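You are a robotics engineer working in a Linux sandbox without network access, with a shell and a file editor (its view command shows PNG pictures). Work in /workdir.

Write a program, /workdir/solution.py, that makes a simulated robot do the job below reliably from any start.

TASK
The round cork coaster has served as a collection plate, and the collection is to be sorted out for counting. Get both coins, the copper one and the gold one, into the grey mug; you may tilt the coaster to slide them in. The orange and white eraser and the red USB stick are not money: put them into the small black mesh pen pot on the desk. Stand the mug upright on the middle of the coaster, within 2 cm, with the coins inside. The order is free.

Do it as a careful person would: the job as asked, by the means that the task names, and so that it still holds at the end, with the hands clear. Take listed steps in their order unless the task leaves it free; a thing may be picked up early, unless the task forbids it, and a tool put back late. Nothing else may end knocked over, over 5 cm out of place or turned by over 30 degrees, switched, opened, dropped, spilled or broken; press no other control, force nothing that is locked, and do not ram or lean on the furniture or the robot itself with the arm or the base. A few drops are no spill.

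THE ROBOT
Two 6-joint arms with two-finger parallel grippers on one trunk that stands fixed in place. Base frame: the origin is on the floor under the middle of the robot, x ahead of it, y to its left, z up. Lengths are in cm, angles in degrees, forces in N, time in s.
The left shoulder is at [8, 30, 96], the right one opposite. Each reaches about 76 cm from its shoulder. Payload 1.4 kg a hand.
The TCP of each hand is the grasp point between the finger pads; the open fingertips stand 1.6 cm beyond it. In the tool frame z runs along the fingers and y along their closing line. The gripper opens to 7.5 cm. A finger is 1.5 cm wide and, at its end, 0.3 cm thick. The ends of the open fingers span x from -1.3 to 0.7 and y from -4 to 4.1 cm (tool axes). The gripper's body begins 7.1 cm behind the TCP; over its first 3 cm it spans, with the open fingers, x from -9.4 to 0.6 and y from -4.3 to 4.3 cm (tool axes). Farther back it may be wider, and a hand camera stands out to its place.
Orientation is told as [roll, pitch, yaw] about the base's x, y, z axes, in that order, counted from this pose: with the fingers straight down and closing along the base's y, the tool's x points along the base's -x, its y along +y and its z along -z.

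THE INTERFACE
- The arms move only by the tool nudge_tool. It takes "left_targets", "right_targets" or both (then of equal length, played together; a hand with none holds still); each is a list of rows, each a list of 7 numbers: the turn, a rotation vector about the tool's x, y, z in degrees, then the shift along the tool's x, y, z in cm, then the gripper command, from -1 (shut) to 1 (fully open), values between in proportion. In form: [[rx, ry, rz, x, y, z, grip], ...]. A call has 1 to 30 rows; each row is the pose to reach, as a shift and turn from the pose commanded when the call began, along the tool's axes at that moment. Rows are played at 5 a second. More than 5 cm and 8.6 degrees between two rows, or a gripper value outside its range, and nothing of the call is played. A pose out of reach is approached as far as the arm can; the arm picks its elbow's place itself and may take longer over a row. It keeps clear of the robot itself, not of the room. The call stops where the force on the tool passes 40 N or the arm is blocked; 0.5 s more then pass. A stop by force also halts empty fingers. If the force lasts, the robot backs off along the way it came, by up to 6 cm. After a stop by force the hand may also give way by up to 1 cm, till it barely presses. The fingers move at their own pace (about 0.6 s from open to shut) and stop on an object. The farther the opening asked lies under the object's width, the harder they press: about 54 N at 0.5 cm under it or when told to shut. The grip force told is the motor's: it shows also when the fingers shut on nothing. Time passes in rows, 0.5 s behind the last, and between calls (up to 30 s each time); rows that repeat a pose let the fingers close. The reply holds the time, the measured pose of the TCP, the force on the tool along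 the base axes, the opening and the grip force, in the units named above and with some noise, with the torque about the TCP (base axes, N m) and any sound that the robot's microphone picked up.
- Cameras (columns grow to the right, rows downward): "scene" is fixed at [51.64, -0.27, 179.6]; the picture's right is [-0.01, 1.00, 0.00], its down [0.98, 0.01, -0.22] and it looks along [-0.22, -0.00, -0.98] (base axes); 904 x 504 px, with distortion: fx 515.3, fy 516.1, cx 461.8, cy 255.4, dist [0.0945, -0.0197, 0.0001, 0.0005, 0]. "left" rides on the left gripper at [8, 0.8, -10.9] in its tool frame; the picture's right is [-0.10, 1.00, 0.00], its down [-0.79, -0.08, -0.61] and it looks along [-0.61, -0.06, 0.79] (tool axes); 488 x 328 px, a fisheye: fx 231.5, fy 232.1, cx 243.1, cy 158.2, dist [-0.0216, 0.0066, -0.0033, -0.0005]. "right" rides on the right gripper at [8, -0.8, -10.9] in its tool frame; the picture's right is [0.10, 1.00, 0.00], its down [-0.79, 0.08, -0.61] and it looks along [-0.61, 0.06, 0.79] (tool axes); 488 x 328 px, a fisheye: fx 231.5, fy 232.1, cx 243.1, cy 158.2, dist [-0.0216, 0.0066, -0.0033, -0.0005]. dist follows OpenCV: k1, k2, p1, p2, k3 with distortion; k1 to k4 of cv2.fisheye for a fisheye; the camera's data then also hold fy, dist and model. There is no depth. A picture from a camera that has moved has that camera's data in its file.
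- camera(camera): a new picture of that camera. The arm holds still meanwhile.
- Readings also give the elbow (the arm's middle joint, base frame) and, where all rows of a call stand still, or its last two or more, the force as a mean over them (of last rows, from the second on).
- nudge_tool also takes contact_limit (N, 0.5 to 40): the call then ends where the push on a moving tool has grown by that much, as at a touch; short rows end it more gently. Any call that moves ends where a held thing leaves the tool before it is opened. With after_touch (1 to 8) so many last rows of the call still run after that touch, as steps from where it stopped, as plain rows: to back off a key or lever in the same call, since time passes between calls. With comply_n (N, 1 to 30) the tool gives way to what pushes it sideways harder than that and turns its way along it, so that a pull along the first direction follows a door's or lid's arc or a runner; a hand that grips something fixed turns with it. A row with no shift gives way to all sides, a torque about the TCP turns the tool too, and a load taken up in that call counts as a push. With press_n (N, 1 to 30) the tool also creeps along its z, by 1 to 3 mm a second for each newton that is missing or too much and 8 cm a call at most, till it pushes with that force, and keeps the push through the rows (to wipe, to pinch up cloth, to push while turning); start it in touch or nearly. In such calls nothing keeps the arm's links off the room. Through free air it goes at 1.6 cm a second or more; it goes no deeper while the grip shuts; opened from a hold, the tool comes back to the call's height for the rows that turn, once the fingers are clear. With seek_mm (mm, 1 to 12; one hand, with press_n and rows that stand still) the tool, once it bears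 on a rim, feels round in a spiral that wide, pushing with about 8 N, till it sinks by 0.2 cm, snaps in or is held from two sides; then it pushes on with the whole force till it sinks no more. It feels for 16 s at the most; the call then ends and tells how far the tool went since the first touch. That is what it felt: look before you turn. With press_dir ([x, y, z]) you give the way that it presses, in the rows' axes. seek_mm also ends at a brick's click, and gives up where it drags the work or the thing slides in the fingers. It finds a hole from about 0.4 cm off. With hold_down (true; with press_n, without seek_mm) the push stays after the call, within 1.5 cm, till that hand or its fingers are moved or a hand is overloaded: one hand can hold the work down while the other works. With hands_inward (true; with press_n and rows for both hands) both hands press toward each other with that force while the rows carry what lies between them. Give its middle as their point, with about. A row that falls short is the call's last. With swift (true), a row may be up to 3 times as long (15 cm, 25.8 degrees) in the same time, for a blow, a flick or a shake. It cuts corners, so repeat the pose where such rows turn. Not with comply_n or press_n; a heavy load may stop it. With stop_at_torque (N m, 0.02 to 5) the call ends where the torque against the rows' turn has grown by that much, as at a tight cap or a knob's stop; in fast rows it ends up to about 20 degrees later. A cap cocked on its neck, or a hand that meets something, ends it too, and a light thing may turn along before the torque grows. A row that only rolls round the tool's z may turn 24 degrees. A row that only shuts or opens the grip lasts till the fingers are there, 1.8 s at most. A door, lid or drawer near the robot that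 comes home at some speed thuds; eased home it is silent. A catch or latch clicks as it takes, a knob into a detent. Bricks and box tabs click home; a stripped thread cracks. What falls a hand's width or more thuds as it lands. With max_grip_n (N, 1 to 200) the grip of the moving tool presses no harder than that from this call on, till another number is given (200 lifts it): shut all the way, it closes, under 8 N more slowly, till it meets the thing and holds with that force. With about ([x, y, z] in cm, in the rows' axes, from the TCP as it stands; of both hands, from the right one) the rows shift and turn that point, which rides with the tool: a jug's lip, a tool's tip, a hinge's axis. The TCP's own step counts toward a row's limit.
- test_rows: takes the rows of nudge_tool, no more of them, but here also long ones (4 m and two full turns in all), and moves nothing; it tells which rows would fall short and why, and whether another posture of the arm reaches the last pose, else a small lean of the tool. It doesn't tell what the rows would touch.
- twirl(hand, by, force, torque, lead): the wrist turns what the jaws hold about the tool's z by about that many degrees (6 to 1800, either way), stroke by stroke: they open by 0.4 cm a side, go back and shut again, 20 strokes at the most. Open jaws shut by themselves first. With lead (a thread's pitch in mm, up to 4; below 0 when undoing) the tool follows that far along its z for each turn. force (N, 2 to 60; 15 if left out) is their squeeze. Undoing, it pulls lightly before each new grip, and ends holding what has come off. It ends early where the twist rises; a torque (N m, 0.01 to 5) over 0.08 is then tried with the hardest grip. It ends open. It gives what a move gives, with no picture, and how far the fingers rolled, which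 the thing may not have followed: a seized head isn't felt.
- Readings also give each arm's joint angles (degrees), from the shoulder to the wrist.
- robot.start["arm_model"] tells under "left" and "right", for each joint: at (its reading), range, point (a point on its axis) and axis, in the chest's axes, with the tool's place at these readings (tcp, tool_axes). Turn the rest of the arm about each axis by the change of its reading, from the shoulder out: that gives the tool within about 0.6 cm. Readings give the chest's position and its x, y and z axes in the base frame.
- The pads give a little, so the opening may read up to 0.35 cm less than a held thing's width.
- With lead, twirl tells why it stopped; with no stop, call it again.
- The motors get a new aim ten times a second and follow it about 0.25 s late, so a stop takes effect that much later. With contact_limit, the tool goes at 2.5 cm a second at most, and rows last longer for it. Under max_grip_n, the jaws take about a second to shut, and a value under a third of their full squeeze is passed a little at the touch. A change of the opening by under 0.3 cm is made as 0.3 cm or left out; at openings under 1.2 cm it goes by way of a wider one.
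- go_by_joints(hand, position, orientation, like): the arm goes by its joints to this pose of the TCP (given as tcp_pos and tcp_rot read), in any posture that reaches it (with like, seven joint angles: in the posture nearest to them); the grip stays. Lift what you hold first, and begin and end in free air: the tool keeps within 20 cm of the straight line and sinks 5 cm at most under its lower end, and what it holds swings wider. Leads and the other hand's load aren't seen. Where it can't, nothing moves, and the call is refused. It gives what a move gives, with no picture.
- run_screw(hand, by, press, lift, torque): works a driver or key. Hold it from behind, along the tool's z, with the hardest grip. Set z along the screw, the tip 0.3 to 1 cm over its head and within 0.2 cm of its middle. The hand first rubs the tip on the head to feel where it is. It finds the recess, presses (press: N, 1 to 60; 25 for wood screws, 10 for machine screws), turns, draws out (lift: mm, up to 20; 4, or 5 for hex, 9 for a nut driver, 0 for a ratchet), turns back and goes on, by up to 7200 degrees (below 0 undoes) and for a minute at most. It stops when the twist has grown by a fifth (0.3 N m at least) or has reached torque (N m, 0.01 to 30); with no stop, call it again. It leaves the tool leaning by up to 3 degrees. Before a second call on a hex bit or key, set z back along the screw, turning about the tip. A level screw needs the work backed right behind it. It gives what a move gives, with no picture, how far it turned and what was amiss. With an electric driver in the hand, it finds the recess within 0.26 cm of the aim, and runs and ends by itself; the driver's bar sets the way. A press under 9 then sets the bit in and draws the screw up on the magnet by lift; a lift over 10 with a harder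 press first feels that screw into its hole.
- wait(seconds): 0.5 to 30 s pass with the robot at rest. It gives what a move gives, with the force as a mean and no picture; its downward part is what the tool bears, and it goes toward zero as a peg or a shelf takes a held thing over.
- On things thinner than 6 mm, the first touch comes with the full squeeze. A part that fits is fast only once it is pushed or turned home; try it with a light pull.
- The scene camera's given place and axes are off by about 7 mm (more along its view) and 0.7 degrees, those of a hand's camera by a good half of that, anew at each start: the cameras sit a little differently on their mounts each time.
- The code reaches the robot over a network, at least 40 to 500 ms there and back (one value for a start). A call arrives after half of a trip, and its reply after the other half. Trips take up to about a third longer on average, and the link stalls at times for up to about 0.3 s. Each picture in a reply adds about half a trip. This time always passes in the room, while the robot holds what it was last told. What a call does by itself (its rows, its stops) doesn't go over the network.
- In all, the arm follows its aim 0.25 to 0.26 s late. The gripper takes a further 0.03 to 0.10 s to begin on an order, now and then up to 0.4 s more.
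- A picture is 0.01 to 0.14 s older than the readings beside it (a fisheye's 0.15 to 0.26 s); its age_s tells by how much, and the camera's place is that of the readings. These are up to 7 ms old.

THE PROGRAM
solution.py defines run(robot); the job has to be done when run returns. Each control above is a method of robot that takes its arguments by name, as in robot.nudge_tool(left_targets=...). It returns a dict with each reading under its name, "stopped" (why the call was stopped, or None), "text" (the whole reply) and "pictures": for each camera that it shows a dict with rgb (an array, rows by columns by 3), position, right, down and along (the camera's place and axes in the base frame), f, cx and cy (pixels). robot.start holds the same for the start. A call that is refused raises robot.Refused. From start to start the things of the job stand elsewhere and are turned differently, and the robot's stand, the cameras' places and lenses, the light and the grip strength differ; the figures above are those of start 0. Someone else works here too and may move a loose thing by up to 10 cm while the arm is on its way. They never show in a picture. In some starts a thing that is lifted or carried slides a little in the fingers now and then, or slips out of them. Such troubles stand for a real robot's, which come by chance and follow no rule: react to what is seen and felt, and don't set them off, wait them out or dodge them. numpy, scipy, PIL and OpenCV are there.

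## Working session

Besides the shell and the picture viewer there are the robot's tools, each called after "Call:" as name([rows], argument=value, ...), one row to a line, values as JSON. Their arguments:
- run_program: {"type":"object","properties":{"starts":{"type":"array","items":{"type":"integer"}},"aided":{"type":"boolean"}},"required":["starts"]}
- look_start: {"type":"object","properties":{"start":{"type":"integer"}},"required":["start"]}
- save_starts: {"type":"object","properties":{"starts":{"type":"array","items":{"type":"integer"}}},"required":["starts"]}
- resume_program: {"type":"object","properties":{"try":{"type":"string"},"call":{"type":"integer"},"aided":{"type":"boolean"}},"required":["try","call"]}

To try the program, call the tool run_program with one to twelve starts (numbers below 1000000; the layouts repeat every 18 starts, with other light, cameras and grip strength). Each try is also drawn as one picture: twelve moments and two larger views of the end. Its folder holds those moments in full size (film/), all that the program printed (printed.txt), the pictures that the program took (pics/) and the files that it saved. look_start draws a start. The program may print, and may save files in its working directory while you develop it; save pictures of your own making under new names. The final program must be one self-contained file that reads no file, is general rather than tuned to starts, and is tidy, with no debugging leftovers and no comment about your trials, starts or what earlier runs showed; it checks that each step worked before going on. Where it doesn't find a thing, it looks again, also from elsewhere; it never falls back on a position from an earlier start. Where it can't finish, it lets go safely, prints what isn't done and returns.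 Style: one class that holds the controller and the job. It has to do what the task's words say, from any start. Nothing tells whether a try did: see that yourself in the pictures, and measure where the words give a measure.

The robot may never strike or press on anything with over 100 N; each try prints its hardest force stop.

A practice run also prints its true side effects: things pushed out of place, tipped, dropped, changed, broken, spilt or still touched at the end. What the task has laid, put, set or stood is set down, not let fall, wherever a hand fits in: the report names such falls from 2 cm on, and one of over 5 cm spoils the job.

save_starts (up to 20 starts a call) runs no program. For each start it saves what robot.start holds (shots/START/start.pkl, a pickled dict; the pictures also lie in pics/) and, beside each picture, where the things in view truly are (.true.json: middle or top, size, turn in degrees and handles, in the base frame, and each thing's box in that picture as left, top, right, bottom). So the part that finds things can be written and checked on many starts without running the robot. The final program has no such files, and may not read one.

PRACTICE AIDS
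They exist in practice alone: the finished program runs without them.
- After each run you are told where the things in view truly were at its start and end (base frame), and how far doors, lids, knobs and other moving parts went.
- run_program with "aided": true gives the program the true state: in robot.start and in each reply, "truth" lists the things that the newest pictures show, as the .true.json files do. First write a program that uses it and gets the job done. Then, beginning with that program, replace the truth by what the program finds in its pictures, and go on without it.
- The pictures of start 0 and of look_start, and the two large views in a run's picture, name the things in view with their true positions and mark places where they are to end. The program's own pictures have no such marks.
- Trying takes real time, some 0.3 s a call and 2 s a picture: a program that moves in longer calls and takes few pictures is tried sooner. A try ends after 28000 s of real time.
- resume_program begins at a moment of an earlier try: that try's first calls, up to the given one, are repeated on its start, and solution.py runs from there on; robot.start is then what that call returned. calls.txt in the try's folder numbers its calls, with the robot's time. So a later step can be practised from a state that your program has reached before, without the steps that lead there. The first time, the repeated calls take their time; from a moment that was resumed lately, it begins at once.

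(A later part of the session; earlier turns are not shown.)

```bash
cd /workdir; sed -n 400,760p src/d_job.py
```

```text
        if reach and name in self.places:
            centre = self.places[name]
        else:
            centre, reach = (WORK_MIDDLE, WORK_REACH) if camera == "scene" else (self.pose(camera)[0], 16)
        if camera in HANDS:
            view = posed(view["unposed"], *self.pose(camera))
        place = (self.spot_bar if name in BARS else self.spot_round_thing)(view, name, centre, reach)
        if place is None:
            return False
        if camera in HANDS and name in self.places and not afresh:
            shift = (self.shift[camera] + self.places[name] - place)[:2]
            if apart(self.places[name], place) < 3.5 and np.hypot(*shift) < 6:
                self.shift[camera][:2] = shift
                self.shifts_seen[camera].append(shift)
                return True
        self.places[name] = place
        return True

    def spot_bar(self, view, name, centre, reach):
        """The middle of the eraser or the USB stick."""
        if view["camera"] == "scene" and name in self.taken:
            view = self.news(view, self.places[name])
        found = find_bar(self.without(view, "mug", "coaster"), name, centre, reach)
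        if found and view["position"][2] < TRAVEL_HEIGHT + 3 and apart(found[0], centre) < 3.5:
            found = self.right_way_round(name, *found)
        if found is None:
            return None
        place, self.yaws[name] = found
        return place

    def right_way_round(self, name, place, yaw):
        """From close by, a bar's known heading has to tell which end is which. None if it lies another way."""
        turned = abs(wrapped(yaw - self.yaws[name]))
        if turned > 150:
            return place - (BARS[name]["length"] - BARS[name]["coloured"]) * unit(yaw), yaw - 180
        return (place, yaw) if turned <= 30 else None

    def spot_round_thing(self, view, name, centre, reach):
        """The middle of a round thing's top. In a hand's view it also shows the hand's true tilt and height."""
        camera = view["camera"]
        if name == "coaster" and not self.holds("mug"):
            view = self.without(view, "mug")
        floor = self.floor_under(self.places["mug"]) if "mug" in self.places else DESK
        found = find_round_thing(view, name, centre, reach, floor)
        if found is None and name == "mug" and 5.3 < apart(centre, self.places.get("coaster", centre)) < 10:
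            lean = 7 * unit(heading(centre - self.places["coaster"]) + 90)  # half on the coaster, it leans away
            view = dict(corrected(dict(view, pivot=centre), np.r_[-lean[:2], -0.45]), pivot=view["pivot"])
            found = find_round_thing(view, name, centre, reach, floor)
        if found is None:
            return None
        place, error = found
        if camera in HANDS:
            self.tilt[camera] = turn([*error[:2], 0]) @ self.tilt[camera]
            self.shift[camera][2] += error[2]
        if name == "mug" and (camera == "scene" or name not in self.yaws):
            scores = handle_scores(corrected(view, error), place)
            ways = np.arange(0.0, 360, 10)
            if name in self.yaws:
                scores -= 0.08 * (np.abs(wrapped(ways - self.yaws[name])) > 35)
            if scores.max() > 0.07 or name not in self.yaws:
                self.yaws[name] = ways[scores.argmax()]
        return place

    def spot_coins(self, view, centre, reach, least=0.28):
        """The coins that a hand's view shows round a place."""
        view = posed(view["unposed"], *self.pose(view["camera"]))
        on_coaster = self.floor_under(centre) > DESK
        score, points = coin_scores(view, centre, reach, self.places["coaster"] if on_coaster else None)
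        score[np.linalg.norm((points - centre)[..., :2], axis=-1) > reach] = 0
        return peaks(score, points, least, 1.6 * COIN_RADIUS)

    def stray_coins(self, view):
        """Coin-like spots on the desk that weren't there at first and haven't been looked at closely."""
        if view["camera"] == "scene":
            score, points = coin_scores(self.news(view), WORK_MIDDLE, WORK_REACH)
        else:
            score, points = coin_scores(view, self.pose(view["camera"])[0], NEAR)
        for place in self.no_coins + [self.places[name] for name in ("mug", "pen pot", "coaster") if name in self.places]:
            score[np.linalg.norm((points - place)[..., :2], axis=-1) < 4] = 0
        return peaks(score, points, 0.6, 2 * COIN_RADIUS)

    def views_round(self, place=None):
        """Views of the desk: with the arms parked, then with each arm elsewhere, the one nearer to a place first."""
        self.park_both()
        yield self.view("scene")
        for hand in HANDS if place is not None and place[1] > 0 else HANDS[::-1]:
            inward = 1 if hand == "right" else -1
            base = self.arms[hand]["points"][0]
            for way, reach in ((50, 32), (25, 46), (0, 26), (-30, 34))[:4 if hand == "right" else 2]:
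                position = at_height(base + reach * unit(inward * way), TRAVEL_HEIGHT + 2)
                self.travel(hand, position, tool_axes(inward * way, reach - 26), within=1.0)
                yield self.view("scene")
                yield self.view(hand)
            self.park(hand)

    def survey(self, *needed):
        """Finds the needed things anew, and the tall things too if the first view shows them. Gives that view."""
        missing, first = set(needed), None
        for view in self.views_round(self.places.get(needed[0])):
            if view["camera"] in HANDS and "mug" in set(needed) - missing:
                self.spot(view, "mug", 4)  # ties the hand's view to the one that showed the mug
            for name in THINGS:
                if name in missing or (first is None and name not in BARS):
                    anywhere = name in missing and name in self.places
                    if self.spot(view, name, NEAR, True) or (anywhere and self.spot(view, name, None, True)):
                        missing.discard(name)
            first = first or view
            self.first_view = self.first_view or view
            if not missing:
                if view is not first:
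                    self.park_both()
                return first
        raise LookupError(f"the {' and the '.join(sorted(missing))} can't be seen")

    def notice_moves(self, names):
        """Notes the new places of things that the scene camera shows to have been moved. Gives their names."""
        view, moved = self.view("scene"), []
        for name in THINGS:
            if name in names and name in self.places:
                place, yaw = self.places[name], self.yaws.get(name)
                if self.spot(view, name) and apart(place, self.places[name]) > 3:
                    moved.append(name)
                else:
                    self.places[name], self.yaws[name] = place, yaw
        return moved

    def look_again(self, hand, name):
        """Finds a thing from the hand; failing that, the scene camera has to show it moved. Minds the tall things."""
        view = self.view(hand)
        seen = self.spot(view, name)
        tall = {"pen pot"} if self.holds("mug") else {"pen pot", "mug"}
        moved = self.notice_moves(tall - {name} if seen else tall | {name})
        if not seen and name not in moved:
            raise RuntimeError(f"the {hand} hand doesn't see the {name}")
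        return view

    def level(self, hand):
        """Learns where a hand's camera sits, from the open fingers, and how the hand stands off, from a round thing."""
        if hand in self.levelled:
            return
        self.set_fingers(hand, FULL_OPEN)
        self.view(hand)
        unclear = {"mug": 0, "pen pot": 1, "coaster": 9 if self.floor_under(self.places["mug"]) > DESK else 0}
        name = min(unclear.keys() & self.places.keys(),
                   key=lambda name: self.plan_look(hand, self.places[name])["cost"] + unclear[name])
        expected = self.places[name]
        self.look_at(hand, name)
        seen = self.places[name]
        if apart(seen, expected) > 3:  # the scene camera tells how much of that is the hand's own offset
            self.survey(name)
            if apart(seen, self.places[name]) < 6:
                self.shift[hand] += (self.places[name] - seen) * [1, 1, 0]
        self.levelled.add(hand)
        for other in set(HANDS) - self.levelled:
            self.shift[other][:2] = self.shift[hand][:2]

    # -------------------------------------------------------------- approaching and taking

    def workable(self, plan, job):
        if np.isinf(plan["cost"]):
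            raise RuntimeError(f"the {plan['hand']} arm has no way to {job}")
        self.last_tool = plan["tool"]
        return plan

    def home_in(self, hand, make_plan, look, job, above=None):
        """Goes above the planned pose and looks, until the look leaves the plan standing. It notes the view there.

        It stays at the travel height unless told how far above the pose to go.
        """
        view = None
        for _ in range(6):
            plan = self.workable(make_plan(), job)
            position, tool = plan["position"], plan["tool"]
            position, tool = self.column(hand, position, tool)[-1] if above is None else (position + above * UP, tool)
            now, now_tool = self.pose(hand)
            if view and apart(now, position) < 2.2 and angle_between(tool, now_tool) < 18:
                return dict(plan, view=view)
            self.opening[hand] = plan.get("opening", self.opening[hand])
            self.travel(hand, position, tool, within=0.4 if above else 0.9)
            view = look()
        raise RuntimeError(f"the {hand} hand finds no steady way to {job}")

    def look_at(self, hand, name, height=TRAVEL_HEIGHT):
        """Finds a thing from a hand above it, and gives the view."""
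        return self.home_in(hand, lambda: self.plan_look(hand, self.places[name], height),
                            lambda: self.look_again(hand, name), f"look at the {name}", above=0)["view"]

    def straddle(self, hand, name, plan, look, slack):
        """Sets the open fingertips down on both sides of a thing, and corrects them by what the camera then shows.

        The slack is how far they may stand off along the fingers' faces and along their closing line.
        """
        position, tool = plan["position"], plan["tool"]
        self.opening[hand] = plan["opening"]
        for attempt in range(4):
            self.move(hand, position + 1.6 * UP, tool, within=0.2)
            above = self.pose(hand)[0]
            self.touch_down(hand)
            drift, too_high = self.pose(hand)[0] - above, self.pose(hand)[0][2] - position[2]
            if too_high > 1.3:
                raise RuntimeError(f"the fingertips came down on something {too_high:.1f} cm high")
            self.shift[hand][2] -= too_high
            look()
            now, now_tool = self.pose(hand)
            miss = (self.places[name] - now - now_tool @ plan["aim"]) * [1, 1, 0]
            across = abs(miss @ tool[:, 1])
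            along = np.linalg.norm(miss - (miss @ tool[:, 1]) * tool[:, 1])
            DEBUG.append(('high', round(float(too_high), 2), (miss @ tool).round(2)[:2].tolist()))
            if along < slack[0] + 0.05 * attempt and across < slack[1]:
                return
            position = at_height(now + miss - 0.7 * drift, position[2])
            self.rise(hand, 1.6)
        raise RuntimeError(f"the fingertips don't come to stand beside the {name}")

    def drag(self, plan, pull):
        """Sets the shut fingertips down and draws them along, with a second go for what the soft arm holds back."""
        hand = plan["hand"]
        self.opening[hand] = 0.0
        self.travel(hand, plan["position"] + 1.6 * UP, plan["tool"], within=0.25)
        self.press_down(hand, rows=12, force=3)
        end = self.pose(hand)[0] + pull
        for share in (1, 0.7):
            rest = share * (end - self.pose(hand)[0]) * [1, 1, 0]
            self.press_down(hand, rows=int(5 + 2 * np.linalg.norm(rest)), slide=rest, force=2)
        self.rise(hand, 3)

    def drop_into(self, hand, name, gap):
        """Lets the held thing go inside the mug or the pen pot. After a setback it reaches in another way."""
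        for attempt in range(3):
            try:
                self.reach_into(hand, name, gap)
                break
            except RuntimeError as trouble:
                if not self.held or attempt == 2:
                    raise
                self.note_setback(trouble)
        self.release(hand, gap)
        self.rise(hand, 4)

    def reach_into(self, hand, name, gap):
        """Brings the held thing over the mug or the pen pot and lowers it as far as it fits."""
        def make_plan():
            return self.plan_drop(hand, name, self.held["shape"], self.held["width"] + gap)

        def look():
            view = self.look_again(hand, name)
            if self.held["name"] in BARS:
                self.check_load(view)
            return view

        plan = self.home_in(hand, make_plan, look, f"reach into the {name}")
        position, tool = plan["position"], plan["tool"]
        self.move(hand, position + max(plan["depth"] + 1.6, 1) * UP, tool, within=0.2)
        self.lower(hand, position, tool, within=0.7)

    # -------------------------------------------------------------- the job

    def move_coin(self):
        """Takes one coin to the mug. True once both were let go inside it and none shows on the desk."""
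        view = self.survey("coaster", "mug")
        if self.coins_in_mug < 2:
            found = self.coin_on_coaster() or self.coin_on_desk(self.views_round(), WORK_REACH)
            if not found:
                raise LookupError("a coin is missing: it shows neither on the coaster nor on the desk")
        else:
            found = self.coin_on_desk([view], 12)
            if not found:
                return True
        self.pinch(*found)
        self.drop_into(found[0], "mug", 0.7)
        self.coins_in_mug += 1
        self.coaster_is_clear |= self.coins_in_mug >= 2
        return False

    def coin_hand(self, place):
        """Chooses and readies the hand for a coin near a place."""
        def cost(hand):
            return (self.plan_look(hand, place)["cost"] / 4 + min(self.plan_pinch(hand, place)["cost"], 9)
                    + self.plan_drop(hand, "mug", COIN_IN_HAND, 3.0)["cost"])

        self.coins = []
        hand = self.best_hand(cost, "take a coin to the mug")
        self.level(hand)
        self.opening[hand] = COIN_OPENING
        return hand

    def coin_on_coaster(self):
        """A hand and the coin on the coaster that is easiest to take, or None."""
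        if self.mug_placings:
            return None
        hand = self.coin_hand(self.places["coaster"])
        for _ in range(3):
            self.coins = self.look_for_coins(hand, TRAVEL_HEIGHT) or self.look_for_coins(hand, DESK + 8)
            self.coaster_is_clear = not self.coins
            if self.coaster_is_clear:
                return None
            costs = [self.plan_pinch(hand, coin)["cost"] for coin in self.coins]
            if min(costs) < 2.5 or not self.coaster_is_cramped(hand):
                break
            self.pull_coaster(OUT_OF_THE_CORNER)
        return hand, self.coins[int(np.argmin(costs))]

    def look_for_coins(self, hand, height):
        """The coins that the coaster shows to a hand at that height, if the hand can get there."""
        if height < TRAVEL_HEIGHT and np.isinf(self.plan_look(hand, self.places["coaster"], height)["cost"]):
            return []
        view = self.look_at(hand, "coaster", height)
        return self.spot_coins(view, self.places["coaster"], COASTER_RADIUS - 0.5)[:2 - self.coins_in_mug]

    def coin_on_desk(self, views, reach):
        """A hand and a coin that the views show on the desk within reach of the mug, or None."""
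        for view in views:
            for place in self.stray_coins(view):
                if apart(place, self.places["mug"]) > reach or all(self.plan_pinch(h, place)["cost"] > 9 for h in HANDS):
                    continue
                self.park_both()
                hand = self.coin_hand(place)
                plan = self.workable(self.plan_look(hand, place), "look at the stray coin")
                self.travel(hand, plan["position"], plan["tool"], within=1.0)
                self.coins = self.spot_coins(self.view(hand), place, 3.5, least=0.5)
                if self.coins:
                    return hand, self.coins[0]
                self.no_coins.append(place)
                self.park(hand)
        return None

    def coaster_is_cramped(self, hand):
        """Whether the coaster lies close under the robot's plate, and may still be drawn out a little."""
        return self.places["coaster"][0] - self.shift[hand][0] < PLATE_FRONT + 8 and self.coaster_drift[0] < 2.2

    def pull_coaster(self, pull):
        """Draws the coaster along with the fingertips on its leading side, clear of the coins."""
        before, ways = self.places["coaster"], np.arange(-90, 91, 30)
        spots = before + 3.6 * unit(heading(pull) + ways)
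        costs = (ways / 120) ** 2 + sum(5 * (np.linalg.norm(spots - coin, axis=1) < COIN_RADIUS + 1.2) for coin in self.coins)
        hand = self.best_hand(lambda hand: self.plan_drag(hand, spots, costs, pull)["cost"], "pull the coaster")
        self.level(hand)
        self.drag(self.workable(self.plan_drag(hand, spots, costs, pull), "pull the coaster"), pull)
        self.survey("coaster")
        self.coaster_drift += self.places["coaster"] - before

    def ready_coaster(self):
        """Draws the coaster back if a slipping mug has knocked it away, and out if the mug has no room on it."""
        self.coins = []
        for _ in range(3):
            drift = np.linalg.norm(self.coaster_drift)
            if drift > 4.4 and self.floor_under(self.places["mug"]) == DESK:
                self.pull_coaster(-self.coaster_drift * (1 - 2.2 / drift))
            elif all(self.coaster_is_cramped(hand) and np.isinf(self.plan_mug_move(hand)["cost"]) for hand in HANDS):
                self.pull_coaster(OUT_OF_THE_CORNER)
            else:
                return

    def pinch(self, hand, coin):
        def look():
            view = self.view(hand)
            if self.floor_under(coin) > DESK and self.pose(hand)[0][2] > DESK + 4:
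                self.spot(view, "coaster", 6)
            found = self.spot_coins(view, self.places["coin"], 1.9)
            if not found:
                raise RuntimeError("the coin isn't where it was")
```

```bash
cd /workdir; sed -n 760,1030p src/d_job.py; cat dev/tail.py; cat build.sh
```

```text
                raise RuntimeError("the coin isn't where it was")
            self.places["coin"] = found[0]
            return view

        self.places["coin"] = coin
        plan = self.home_in(hand, lambda: self.plan_pinch(hand, self.places["coin"]), look, "pinch the coin", above=3)
        self.straddle(hand, "coin", plan, look, slack=(0.3, 0.45))
        self.grasp(hand, "coin", (1.8, 2.7), 200, cylinder(self.places["coin"], COIN_RADIUS, 0), pressing=True)
        self.rise(hand, 3)

    def place_mug(self):
        """Stands the mug on the coaster. True once the scene camera shows it on the middle."""
        if not self.coaster_is_clear:
            raise LookupError("the coaster isn't known to be clear of coins")
        before = self.places["coaster"]
        self.survey("mug", "coaster")
        if "mug" in self.taken:
            self.coaster_drift += self.places["coaster"] - before
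        if self.mug_is_centred():
            return True
        if self.last_placer and apart(self.places["mug"], self.mug_goal()) < 2.5:
            self.mug_miss[self.last_placer] += 0.7 * (self.places["mug"] - self.mug_goal()) * [1, 1, 0]
        self.last_placer = None
        self.ready_coaster()
        hand = self.best_hand(lambda hand: self.plan_mug_move(hand)["cost"], "carry the mug to the coaster")
        self.level(hand)
        self.opening[hand] = RIM_OPENING
        plan = self.home_in(hand, lambda: self.plan_mug_move(hand), lambda: self.look_again(hand, "mug"),
                            "carry the mug to the coaster")
        self.move(hand, plan["position"] + (RIM_GRIP_DEPTH + 1) * UP, plan["tool"], within=0.2)
        self.lower(hand, plan["position"], plan["tool"])
        self.grasp(hand, "mug", (0.1, 1.5), 200, cylinder(self.places["mug"], MUG_RADIUS + 0.2, MUG_HEIGHT))
        self.take_up(hand)
        self.bring_over_coaster(hand, plan["swing"])
        self.set_down(hand, RIM_OPENING - 0.6)
        self.mug_placings, self.last_placer = self.mug_placings + 1, hand
        return False

    def mug_goal(self, swing=0):
        """Where the rim's middle is to be, once the mug has been turned by the swing."""
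        return self.places["coaster"] + MUG_HEIGHT * UP - MUG_OUTLINE_SHIFT / 3 * unit(self.yaws["mug"] + swing)

    def bring_over_coaster(self, hand, swing):
        """Carries the lifted mug till it hangs just over its goal."""
        rim, (position, tool) = self.places["mug"], self.held["pose"]
        twist = turn(swing * UP)
        tool = twist @ tool
        lead = LANDING_DRIFT * unit(heading(tool[:, 1]) - 90) + self.mug_miss[hand]
        offset = twist @ (position - rim) - lead
        for _ in range(4):
            goal = self.mug_goal(swing)
            self.carry(hand, goal + offset + (MUG_LIFT - COASTER_THICK) * UP, tool)
            view = self.view(hand)
            offset = twist @ (position - self.held_rim(view)) - lead
            if self.floor_under(rim) == DESK:
                self.aim_at_coaster(view)
            if apart(goal, self.mug_goal(swing)) < 2:
                break
        self.move(hand, self.mug_goal(swing) + offset + 1.2 * UP, tool, within=0.2)
        self.places["mug"], self.yaws["mug"] = self.mug_goal(swing), self.yaws["mug"] + swing

    def held_rim(self, view):
        """Where the rim of the held mug truly was when it was taken. A mug that hangs low would push the coaster."""
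        def find(doubt):
            return find_round_thing(dict(self.load_view(view), doubt=doubt), "mug", rim, 2, self.floor_under(rim))

        rim = self.places["mug"]
        found = find((2, 1.0)) or find((8, 1.2))
        if found is None or found[1][2] > 0.75:
            raise RuntimeError("the mug has slid down in the fingers")
        return at_height(found[0], rim[2]) if apart(found[0], rim) < 1.2 else rim

    def aim_at_coaster(self, view):
        """Looks for the coaster past the held mug. That view and the one of the mug count alike for the hand's shift."""
        hand = view["camera"]
        shift = self.shift[hand].copy()
        if not self.spot(view, "coaster"):
            self.notice_moves({"coaster"})
        self.shift[hand][:2] = (self.shift[hand][:2] + shift[:2]) / 2

    def mug_is_centred(self):
        """Whether the mug's foot is on the coaster's middle. At first its outline with the handle has to be, too."""
        mug, coaster = self.places["mug"], self.places["coaster"]
        outline = mug + MUG_OUTLINE_SHIFT * unit(self.yaws["mug"])
        return apart(mug, coaster) < 1.4 and (apart(outline, coaster) < 1.9 or self.mug_placings > 1)

    def take_up(self, hand):
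        """Lifts the mug in small steps, as its weight bends the soft wrist and would drag it sideways."""
        position, tool = self.pose(hand)
        for _ in range(14):
            lift = self.pose(hand)[0][2] - position[2]
            if lift > MUG_LIFT - 0.6:
                return
            self.play(hand, [(position + min(lift + 0.8, MUG_LIFT) * UP, tool)])
        raise RuntimeError("the mug doesn't come off the desk")

    def carry(self, hand, position, tool):
        """Carries the mug low over the desk, in short steps, so that a mug that has slid down isn't dragged."""
        way = in_rows(self.pose(hand), [(position, tool)], 3.0)
        if self.room(hand, *map(np.array, zip(*way)), 1.0, "carried mug", self.held["shape"]).min() < -0.35:
            raise RuntimeError("the mug can't be carried straight there")
        for pose in way:
            self.play(hand, [pose], 1.2)
            now, now_tool = self.pose(hand)
            if now[2] > pose[0][2] + 1.3 or angle_between(now_tool, pose[1]) > 14:
                raise RuntimeError("the hand doesn't keep to its way with the mug")
            if 3 < apart(pose[0], position) < COASTER_RADIUS + MUG_RADIUS + 2.5:
                self.held_rim(self.view(hand))
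        self.move(hand, position, tool, within=0.5, pace=1.2)

    def set_down(self, hand, gap):
        self.held["landing"] = True
        self.touch_down(hand)
        self.release(hand, gap)
        self.rise(hand, 4)

    def stow(self, name):
        """Puts the eraser or the USB stick into the pen pot. True once it is seen in there."""
        view = self.survey("pen pot")
        seen = (not self.is_at_pot(name) and self.spot(view, name, None)) or self.spot(view, name)
        if not seen or self.is_at_pot(name):
            if name in self.taken and (seen or self.in_pot(view, name)):
                return True
            self.survey(name)
        bar = BARS[name]
        load = box([-bar["length"] / 2, bar["length"] / 2], [-bar["width"] / 2, bar["width"] / 2], [TIP - 0.5])
        drops = {hand: self.plan_drop(hand, "pen pot", load, 3)["cost"] for hand in HANDS}
        costs = {hand: self.plan_bar_grip(hand, name)["cost"] + drops[hand] for hand in HANDS}
        if np.isinf(min(costs.values())):
            self.free_bar(self.best_hand(drops.get, "reach into the pen pot"), name)
            return False
        hand = min(costs, key=costs.get)
        self.level(hand)
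        self.take_bar(hand, name)
        self.drop_into(hand, "pen pot", 0.9)
        self.places[name] = at_height(self.places["pen pot"], DESK)
        return False

    def is_at_pot(self, name):
        return name in self.places and apart(self.places[name], self.places["pen pot"]) < POT_RADIUS

    def free_bar(self, hand, name):
        """Draws a bar that lies too far away or too near the pen pot to a place where the hand can take it."""
        def make_plan(way):
            place = self.places[name]
            extent = ((self.bar_shape(name, place, self.yaws[name]) - place) @ way).max()
            behind, top = at_height(place - (extent + 1.2) * way, DESK), at_height(place, DESK + BARS[name]["height"])
            return self.plan_drag(hand, np.array([behind, top]), [0, 2], 5.5 * way)

        self.level(hand)
        self.look_at(hand, name)
        way = min(unit(np.arange(0, 360, 45)),
                  key=lambda way: make_plan(way)["cost"] + self.plan_bar_grip(hand, name, 5 * way)["cost"])
        self.taken.add(name)
        self.drag(self.workable(make_plan(way), f"free the {name}"), 5.5 * way)

    def bar_shape(self, name, middle, yaw):
        bar = BARS[name]
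        edges = box(np.linspace(-0.5, 0.5, 7), [-0.5, 0.5], [-0.5, 0.5]) * [bar["length"], bar["width"], bar["height"]]
        return middle + edges @ turn(yaw * UP).T

    def take_bar(self, hand, name):
        def look():
            if plan["lean"] < 30:  # with more lean the camera is too low to judge distances
                self.spot(self.view(hand), name, 4)

        self.look_at(hand, name)
        plan = self.home_in(hand, lambda: self.plan_bar_grip(hand, name), lambda: self.look_again(hand, name),
                            f"take the {name}", above=3)
        by_ends = plan["width"] == BARS[name]["length"]
        self.straddle(hand, name, plan, look, (0.45, 0.7) if by_ends else (1.0, 1.1))
        self.opening[hand] = min(plan["width"] + 0.9, FULL_OPEN)
        self.press_down(hand, rows=6)
        position, tool = self.pose(hand)
        middle = self.places[name] - tool[:, 1] * ((self.places[name] - position) @ tool[:, 1])
        self.grasp(hand, name, (BARS[name]["height"] - 0.4, plan["width"] + 0.8), 25,
                   self.bar_shape(name, middle, self.yaws[name]))
        self.rise(hand, 3)

    def check_load(self, view):
        """Notes where the held bar now sits in the fingers."""
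        name, (position, tool) = self.held["name"], self.held["pose"]
        found = find_bar(self.load_view(view), name, position, 3)
        found = found and self.right_way_round(name, *found)
        if found and apart(found[0], position + tool @ self.held["shape"].mean(0)) < 2:
            self.held["shape"] = (self.bar_shape(name, *found) - position) @ tool

    def in_pot(self, view, name):
        """Whether a thing's colour shows inside the pen pot, if need be from a hand above it."""
        def shows(view):
            pot = self.places["pen pot"]
            rgb, seen, points = plan_view(view, pot, POT_RADIUS, DESK + 1, 0.15)
            seen &= np.linalg.norm((points - pot)[..., :2], axis=-1) < POT_RADIUS - 0.2
            area = ((colour_of(blurred(rgb, 1.5), name) > 16) & seen).sum() * 0.15 ** 2
            DEBUG.append(('area', round(area, 1)))
            return area > 1.5

        if shows(view):
            return True
        hand = self.nearest_hand("pen pot")
        return shows(posed(self.look_at(hand, "pen pot")["unposed"], *self.pose(hand)))

    def put_back(self):
        """Sets a held mug down on the spot, and any other held thing where it was taken from."""
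        if not self.held:
            return
        hand, (position, tool) = self.held["hand"], self.held["pose"]
        try:
            if not self.holds("mug"):
                self.travel(hand, position + 1.5 * UP, tool)
        finally:
            if self.held:
                self.set_down(hand, 3 if self.holds("mug") else 1.5)

    def note_setback(self, trouble):
        print(f"Setback: {trouble}.")
        if self.last_tool is not None:
            self.failed_tools.append(self.last_tool)
        self.last_tool = None

    def persist(self, step, tries=7):
        """Repeats a step till it tells that its part of the job is done."""
        self.failed_tools = []
        for _ in range(tries):
            try:
                self.put_back()
                if step():
                    return True
            except (RuntimeError, ValueError) as trouble:
                self.note_setback(trouble)
            except LookupError as trouble:
                self.note_setback(trouble)
                break
        return False

    def prepare(self):
        """Finds everything, and levels the hand that will reach for the pen pot while the mug stands near it."""
        self.survey("mug", "coaster", "pen pot")
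        self.level(self.nearest_hand("pen pot"))
        return True

    def park_both(self):
        for hand in HANDS:
            self.park(hand)
        return True

    def run(self):
        """Does the parts of the job. A second round takes up what is left and checks the mug once more."""
        parts = {"getting both coins into the mug": self.move_coin,
                 "standing the mug on the middle of the coaster": self.place_mug,
                 "putting the eraser into the pen pot": lambda: self.stow("eraser"),
                 "putting the USB stick into the pen pot": lambda: self.stow("USB stick")}
        self.persist(self.prepare, 2)
        undone = [part for part, step in parts.items() if not self.persist(step)]
        undone = [part for part, step in parts.items()
                  if (part in undone or step == self.place_mug) and not self.persist(step)]
        if not self.persist(self.park_both, 3):
            undone.append("taking the hands back to their places")
        print("Not done: " + "; ".join(undone) + "." if undone else "The job is done.")


def run(robot):
    Sorter(robot).run()


# ================= DEV TAIL =================
import time as _time, pickle as _pickle, traceback as _tb, types as _types
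_LOG = [None]; _DEPTH = [0]; _QUIET = [0]; _LAST = {}; _SPY = [None]
def _log(*a):
    print(f"[{_SPY[0].n:3d} {_SPY[0].clock:5.0f}]", ' ' * _DEPTH[0], *a, file=_LOG[0], flush=True)
def _euler(t):
    e = Rotation.from_matrix(t @ np.diag([-1., 1, -1])).as_euler('xyz', degrees=True)
    return f"y{e[2]:.0f}/l{-e[1]:.0f}/r{e[0]:.0f}"
def _s(x):
    if isinstance(x, np.ndarray):
        if x.shape == (3, 3): return _euler(x)
        return str(np.round(x, 1).tolist()).replace(' ', '') if x.size <= 3 else f'<{x.shape}>'
    if isinstance(x, dict):
        if 'rgb' in x: return f"<{x.get('camera')}>"
        return '{' + ' '.join(f"{k}={_s(v)}" for k, v in x.items() if k in ('hand', 'cost', 'position', 'tool', 'swing', 'width', 'depth')) + '}'
    if isinstance(x, (list, tuple)): return '(' + ','.join(_s(v) for v in x[:5]) + ')'
    if isinstance(x, (float, np.floating)): return f"{x:.2f}"
    if callable(x): return 'f'
    return str(x)
class _Spy:
    def __init__(s, robot):
        s.r, s.start, s.n, s.clock, s.rec = robot, robot.start, 0, 0, []
        s.Refused = robot.Refused
    def __getattr__(s, k):
        def call(**kw):
            r = getattr(s.r, k)(**kw)
            s.n += 1; s.clock = r.get('clock', s.clock) or s.clock
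            s.rec.append((k, kw, dict(r, pictures={c: {a: b for a, b in p.items() if a != 'rgb'} for c, p in (r.get('pictures') or {}).items()})))
            if k == 'nudge_tool':
                h = 'left' if 'left_targets' in kw else 'right'; rows = kw[h + '_targets']
                o = {a: (np.round(b, 1).tolist() if a == 'press_dir' else b) for a, b in kw.items() if 'targets' not in a and a != 'press_dir'}
                _log(f". {h[0]} {len(rows)}r {o or ''} -> {_s(np.array(r[h+'_tcp_pos']))} {_s(np.array(r[h+'_tcp_rot']))} w={r[h+'_opening']} F={_s(np.array(r[h+'_wrist_force']))}",
                     r['stopped'] and 'STOP ' + r['stopped'][:110] or '', r.get('heard') and 'HEARD ' + str(r['heard']) or '')
            return r
        return call
def _trace(name):
    f = getattr(Sorter, name)
    leaf = name in ('held_rim', 'spot', 'spot_coins', 'stray_coins', 'notice_moves', 'workable', 'best_hand', 'view')
    def g(self, *a, **k):
        if name == 'level' and a[0] in self.levelled: return
        if name == 'spot' and a[0]['camera'] == 'scene' and _QUIET[0]: return f(self, *a, **k)
        _QUIET[0] += name == 'notice_moves'
        head = name + ' ' + ' '.join([_s(v) for v in a] + [f"{x}={_s(v)}" for x, v in k.items()])
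        if not leaf: _log(head)
        _DEPTH[0] += 1
        try:
            r = f(self, *a, **k)
        except (RuntimeError, LookupError, ValueError) as e:
            if not hasattr(e, 'seen'): e.seen = 1; _log("!!!", repr(e), "" if type(e) in (RuntimeError, LookupError) else _tb.format_exc())
            raise
        finally:
            _DEPTH[0] -= 1; _QUIET[0] -= name == 'notice_moves'
        extra = ''
        if name == 'spot' and r:
            extra = f"{_s(self.places[a[1]])} {_s(self.yaws.get(a[1]) or '')}" + (f" sh{_s(self.shift[a[0]['camera']])}" if a[0]['camera'] in HANDS else '')
        if name == 'level':
            _log('  levelled', _s(self.shift[a[0]]), _s(turn_vector(self.tilt[a[0]])), [(_s(m[0]), _s(m[1])) for m in self.mounts[a[0]]])
        if name == 'spot' and a[0]['camera'] == 'scene' and r and _LAST.get(a[1]) is not None and apart(_LAST[a[1]], self.places[a[1]]) < .5: DEBUG.clear(); return r
        if name == 'spot' and a[0]['camera'] == 'scene' and r: _LAST[a[1]] = self.places[a[1]]
        if leaf or DEBUG:
            _log((head if leaf else '') + ' =>', '' if name == 'workable' else _s(r), extra, str(DEBUG[:1 if name == 'spot' and a[1] in BARS else 3])[:90].replace("'", '') if DEBUG else '')
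        DEBUG.clear(); DEBUG2.clear()
        return r
    setattr(Sorter, name, g)
for _n in [n for n, v in vars(Sorter).items() if isinstance(v, _types.FunctionType) and n in (
        'spot spot_coins stray_coins workable best_hand travel lower press_down grasp release park survey level home_in straddle '
        'drop_into move_coin coin_on_desk notice_moves coin_on_coaster pull_coaster pinch place_mug carry set_down stow take_bar check_load in_pot '
        'put_back drag free_bar held_rim take_up mind_slip touch_down reach_into prepare finish count_coins relay push_clear sweep coins_in check_mug check_all').split()]:
    _trace(_n)
def run(robot, logname='log.txt'):
    _LOG[0] = open(logname, 'w'); spy = _SPY[0] = _Spy(robot); t0 = _time.process_time()
    S = _SPY[0].S = Sorter(spy)
    try:
        (globals().get('DEV_MAIN') or Sorter.run)(S)
    except Exception:
        _log(_tb.format_exc()); print(_tb.format_exc()[-700:])
        if logname != 'log.txt': raise
    finally:
        print(f"calls {spy.n}, clock {spy.clock:.0f}, cpu {_time.process_time() - t0:.0f}")
        if logname == 'log.txt':
            _pickle.dump((dict(robot.start, pictures={}), spy.rec), open('rec.pkl', 'wb'))
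#!/bin/bash
# usage: build.sh [extra dev files]
cd /workdir; cat src/a_head.py src/b_vision.py src/c_arm.py src/d_job.py dev/tail.py "$@" > solution.py; python3 -m py_compile solution.py && rm -rf __pycache__
```

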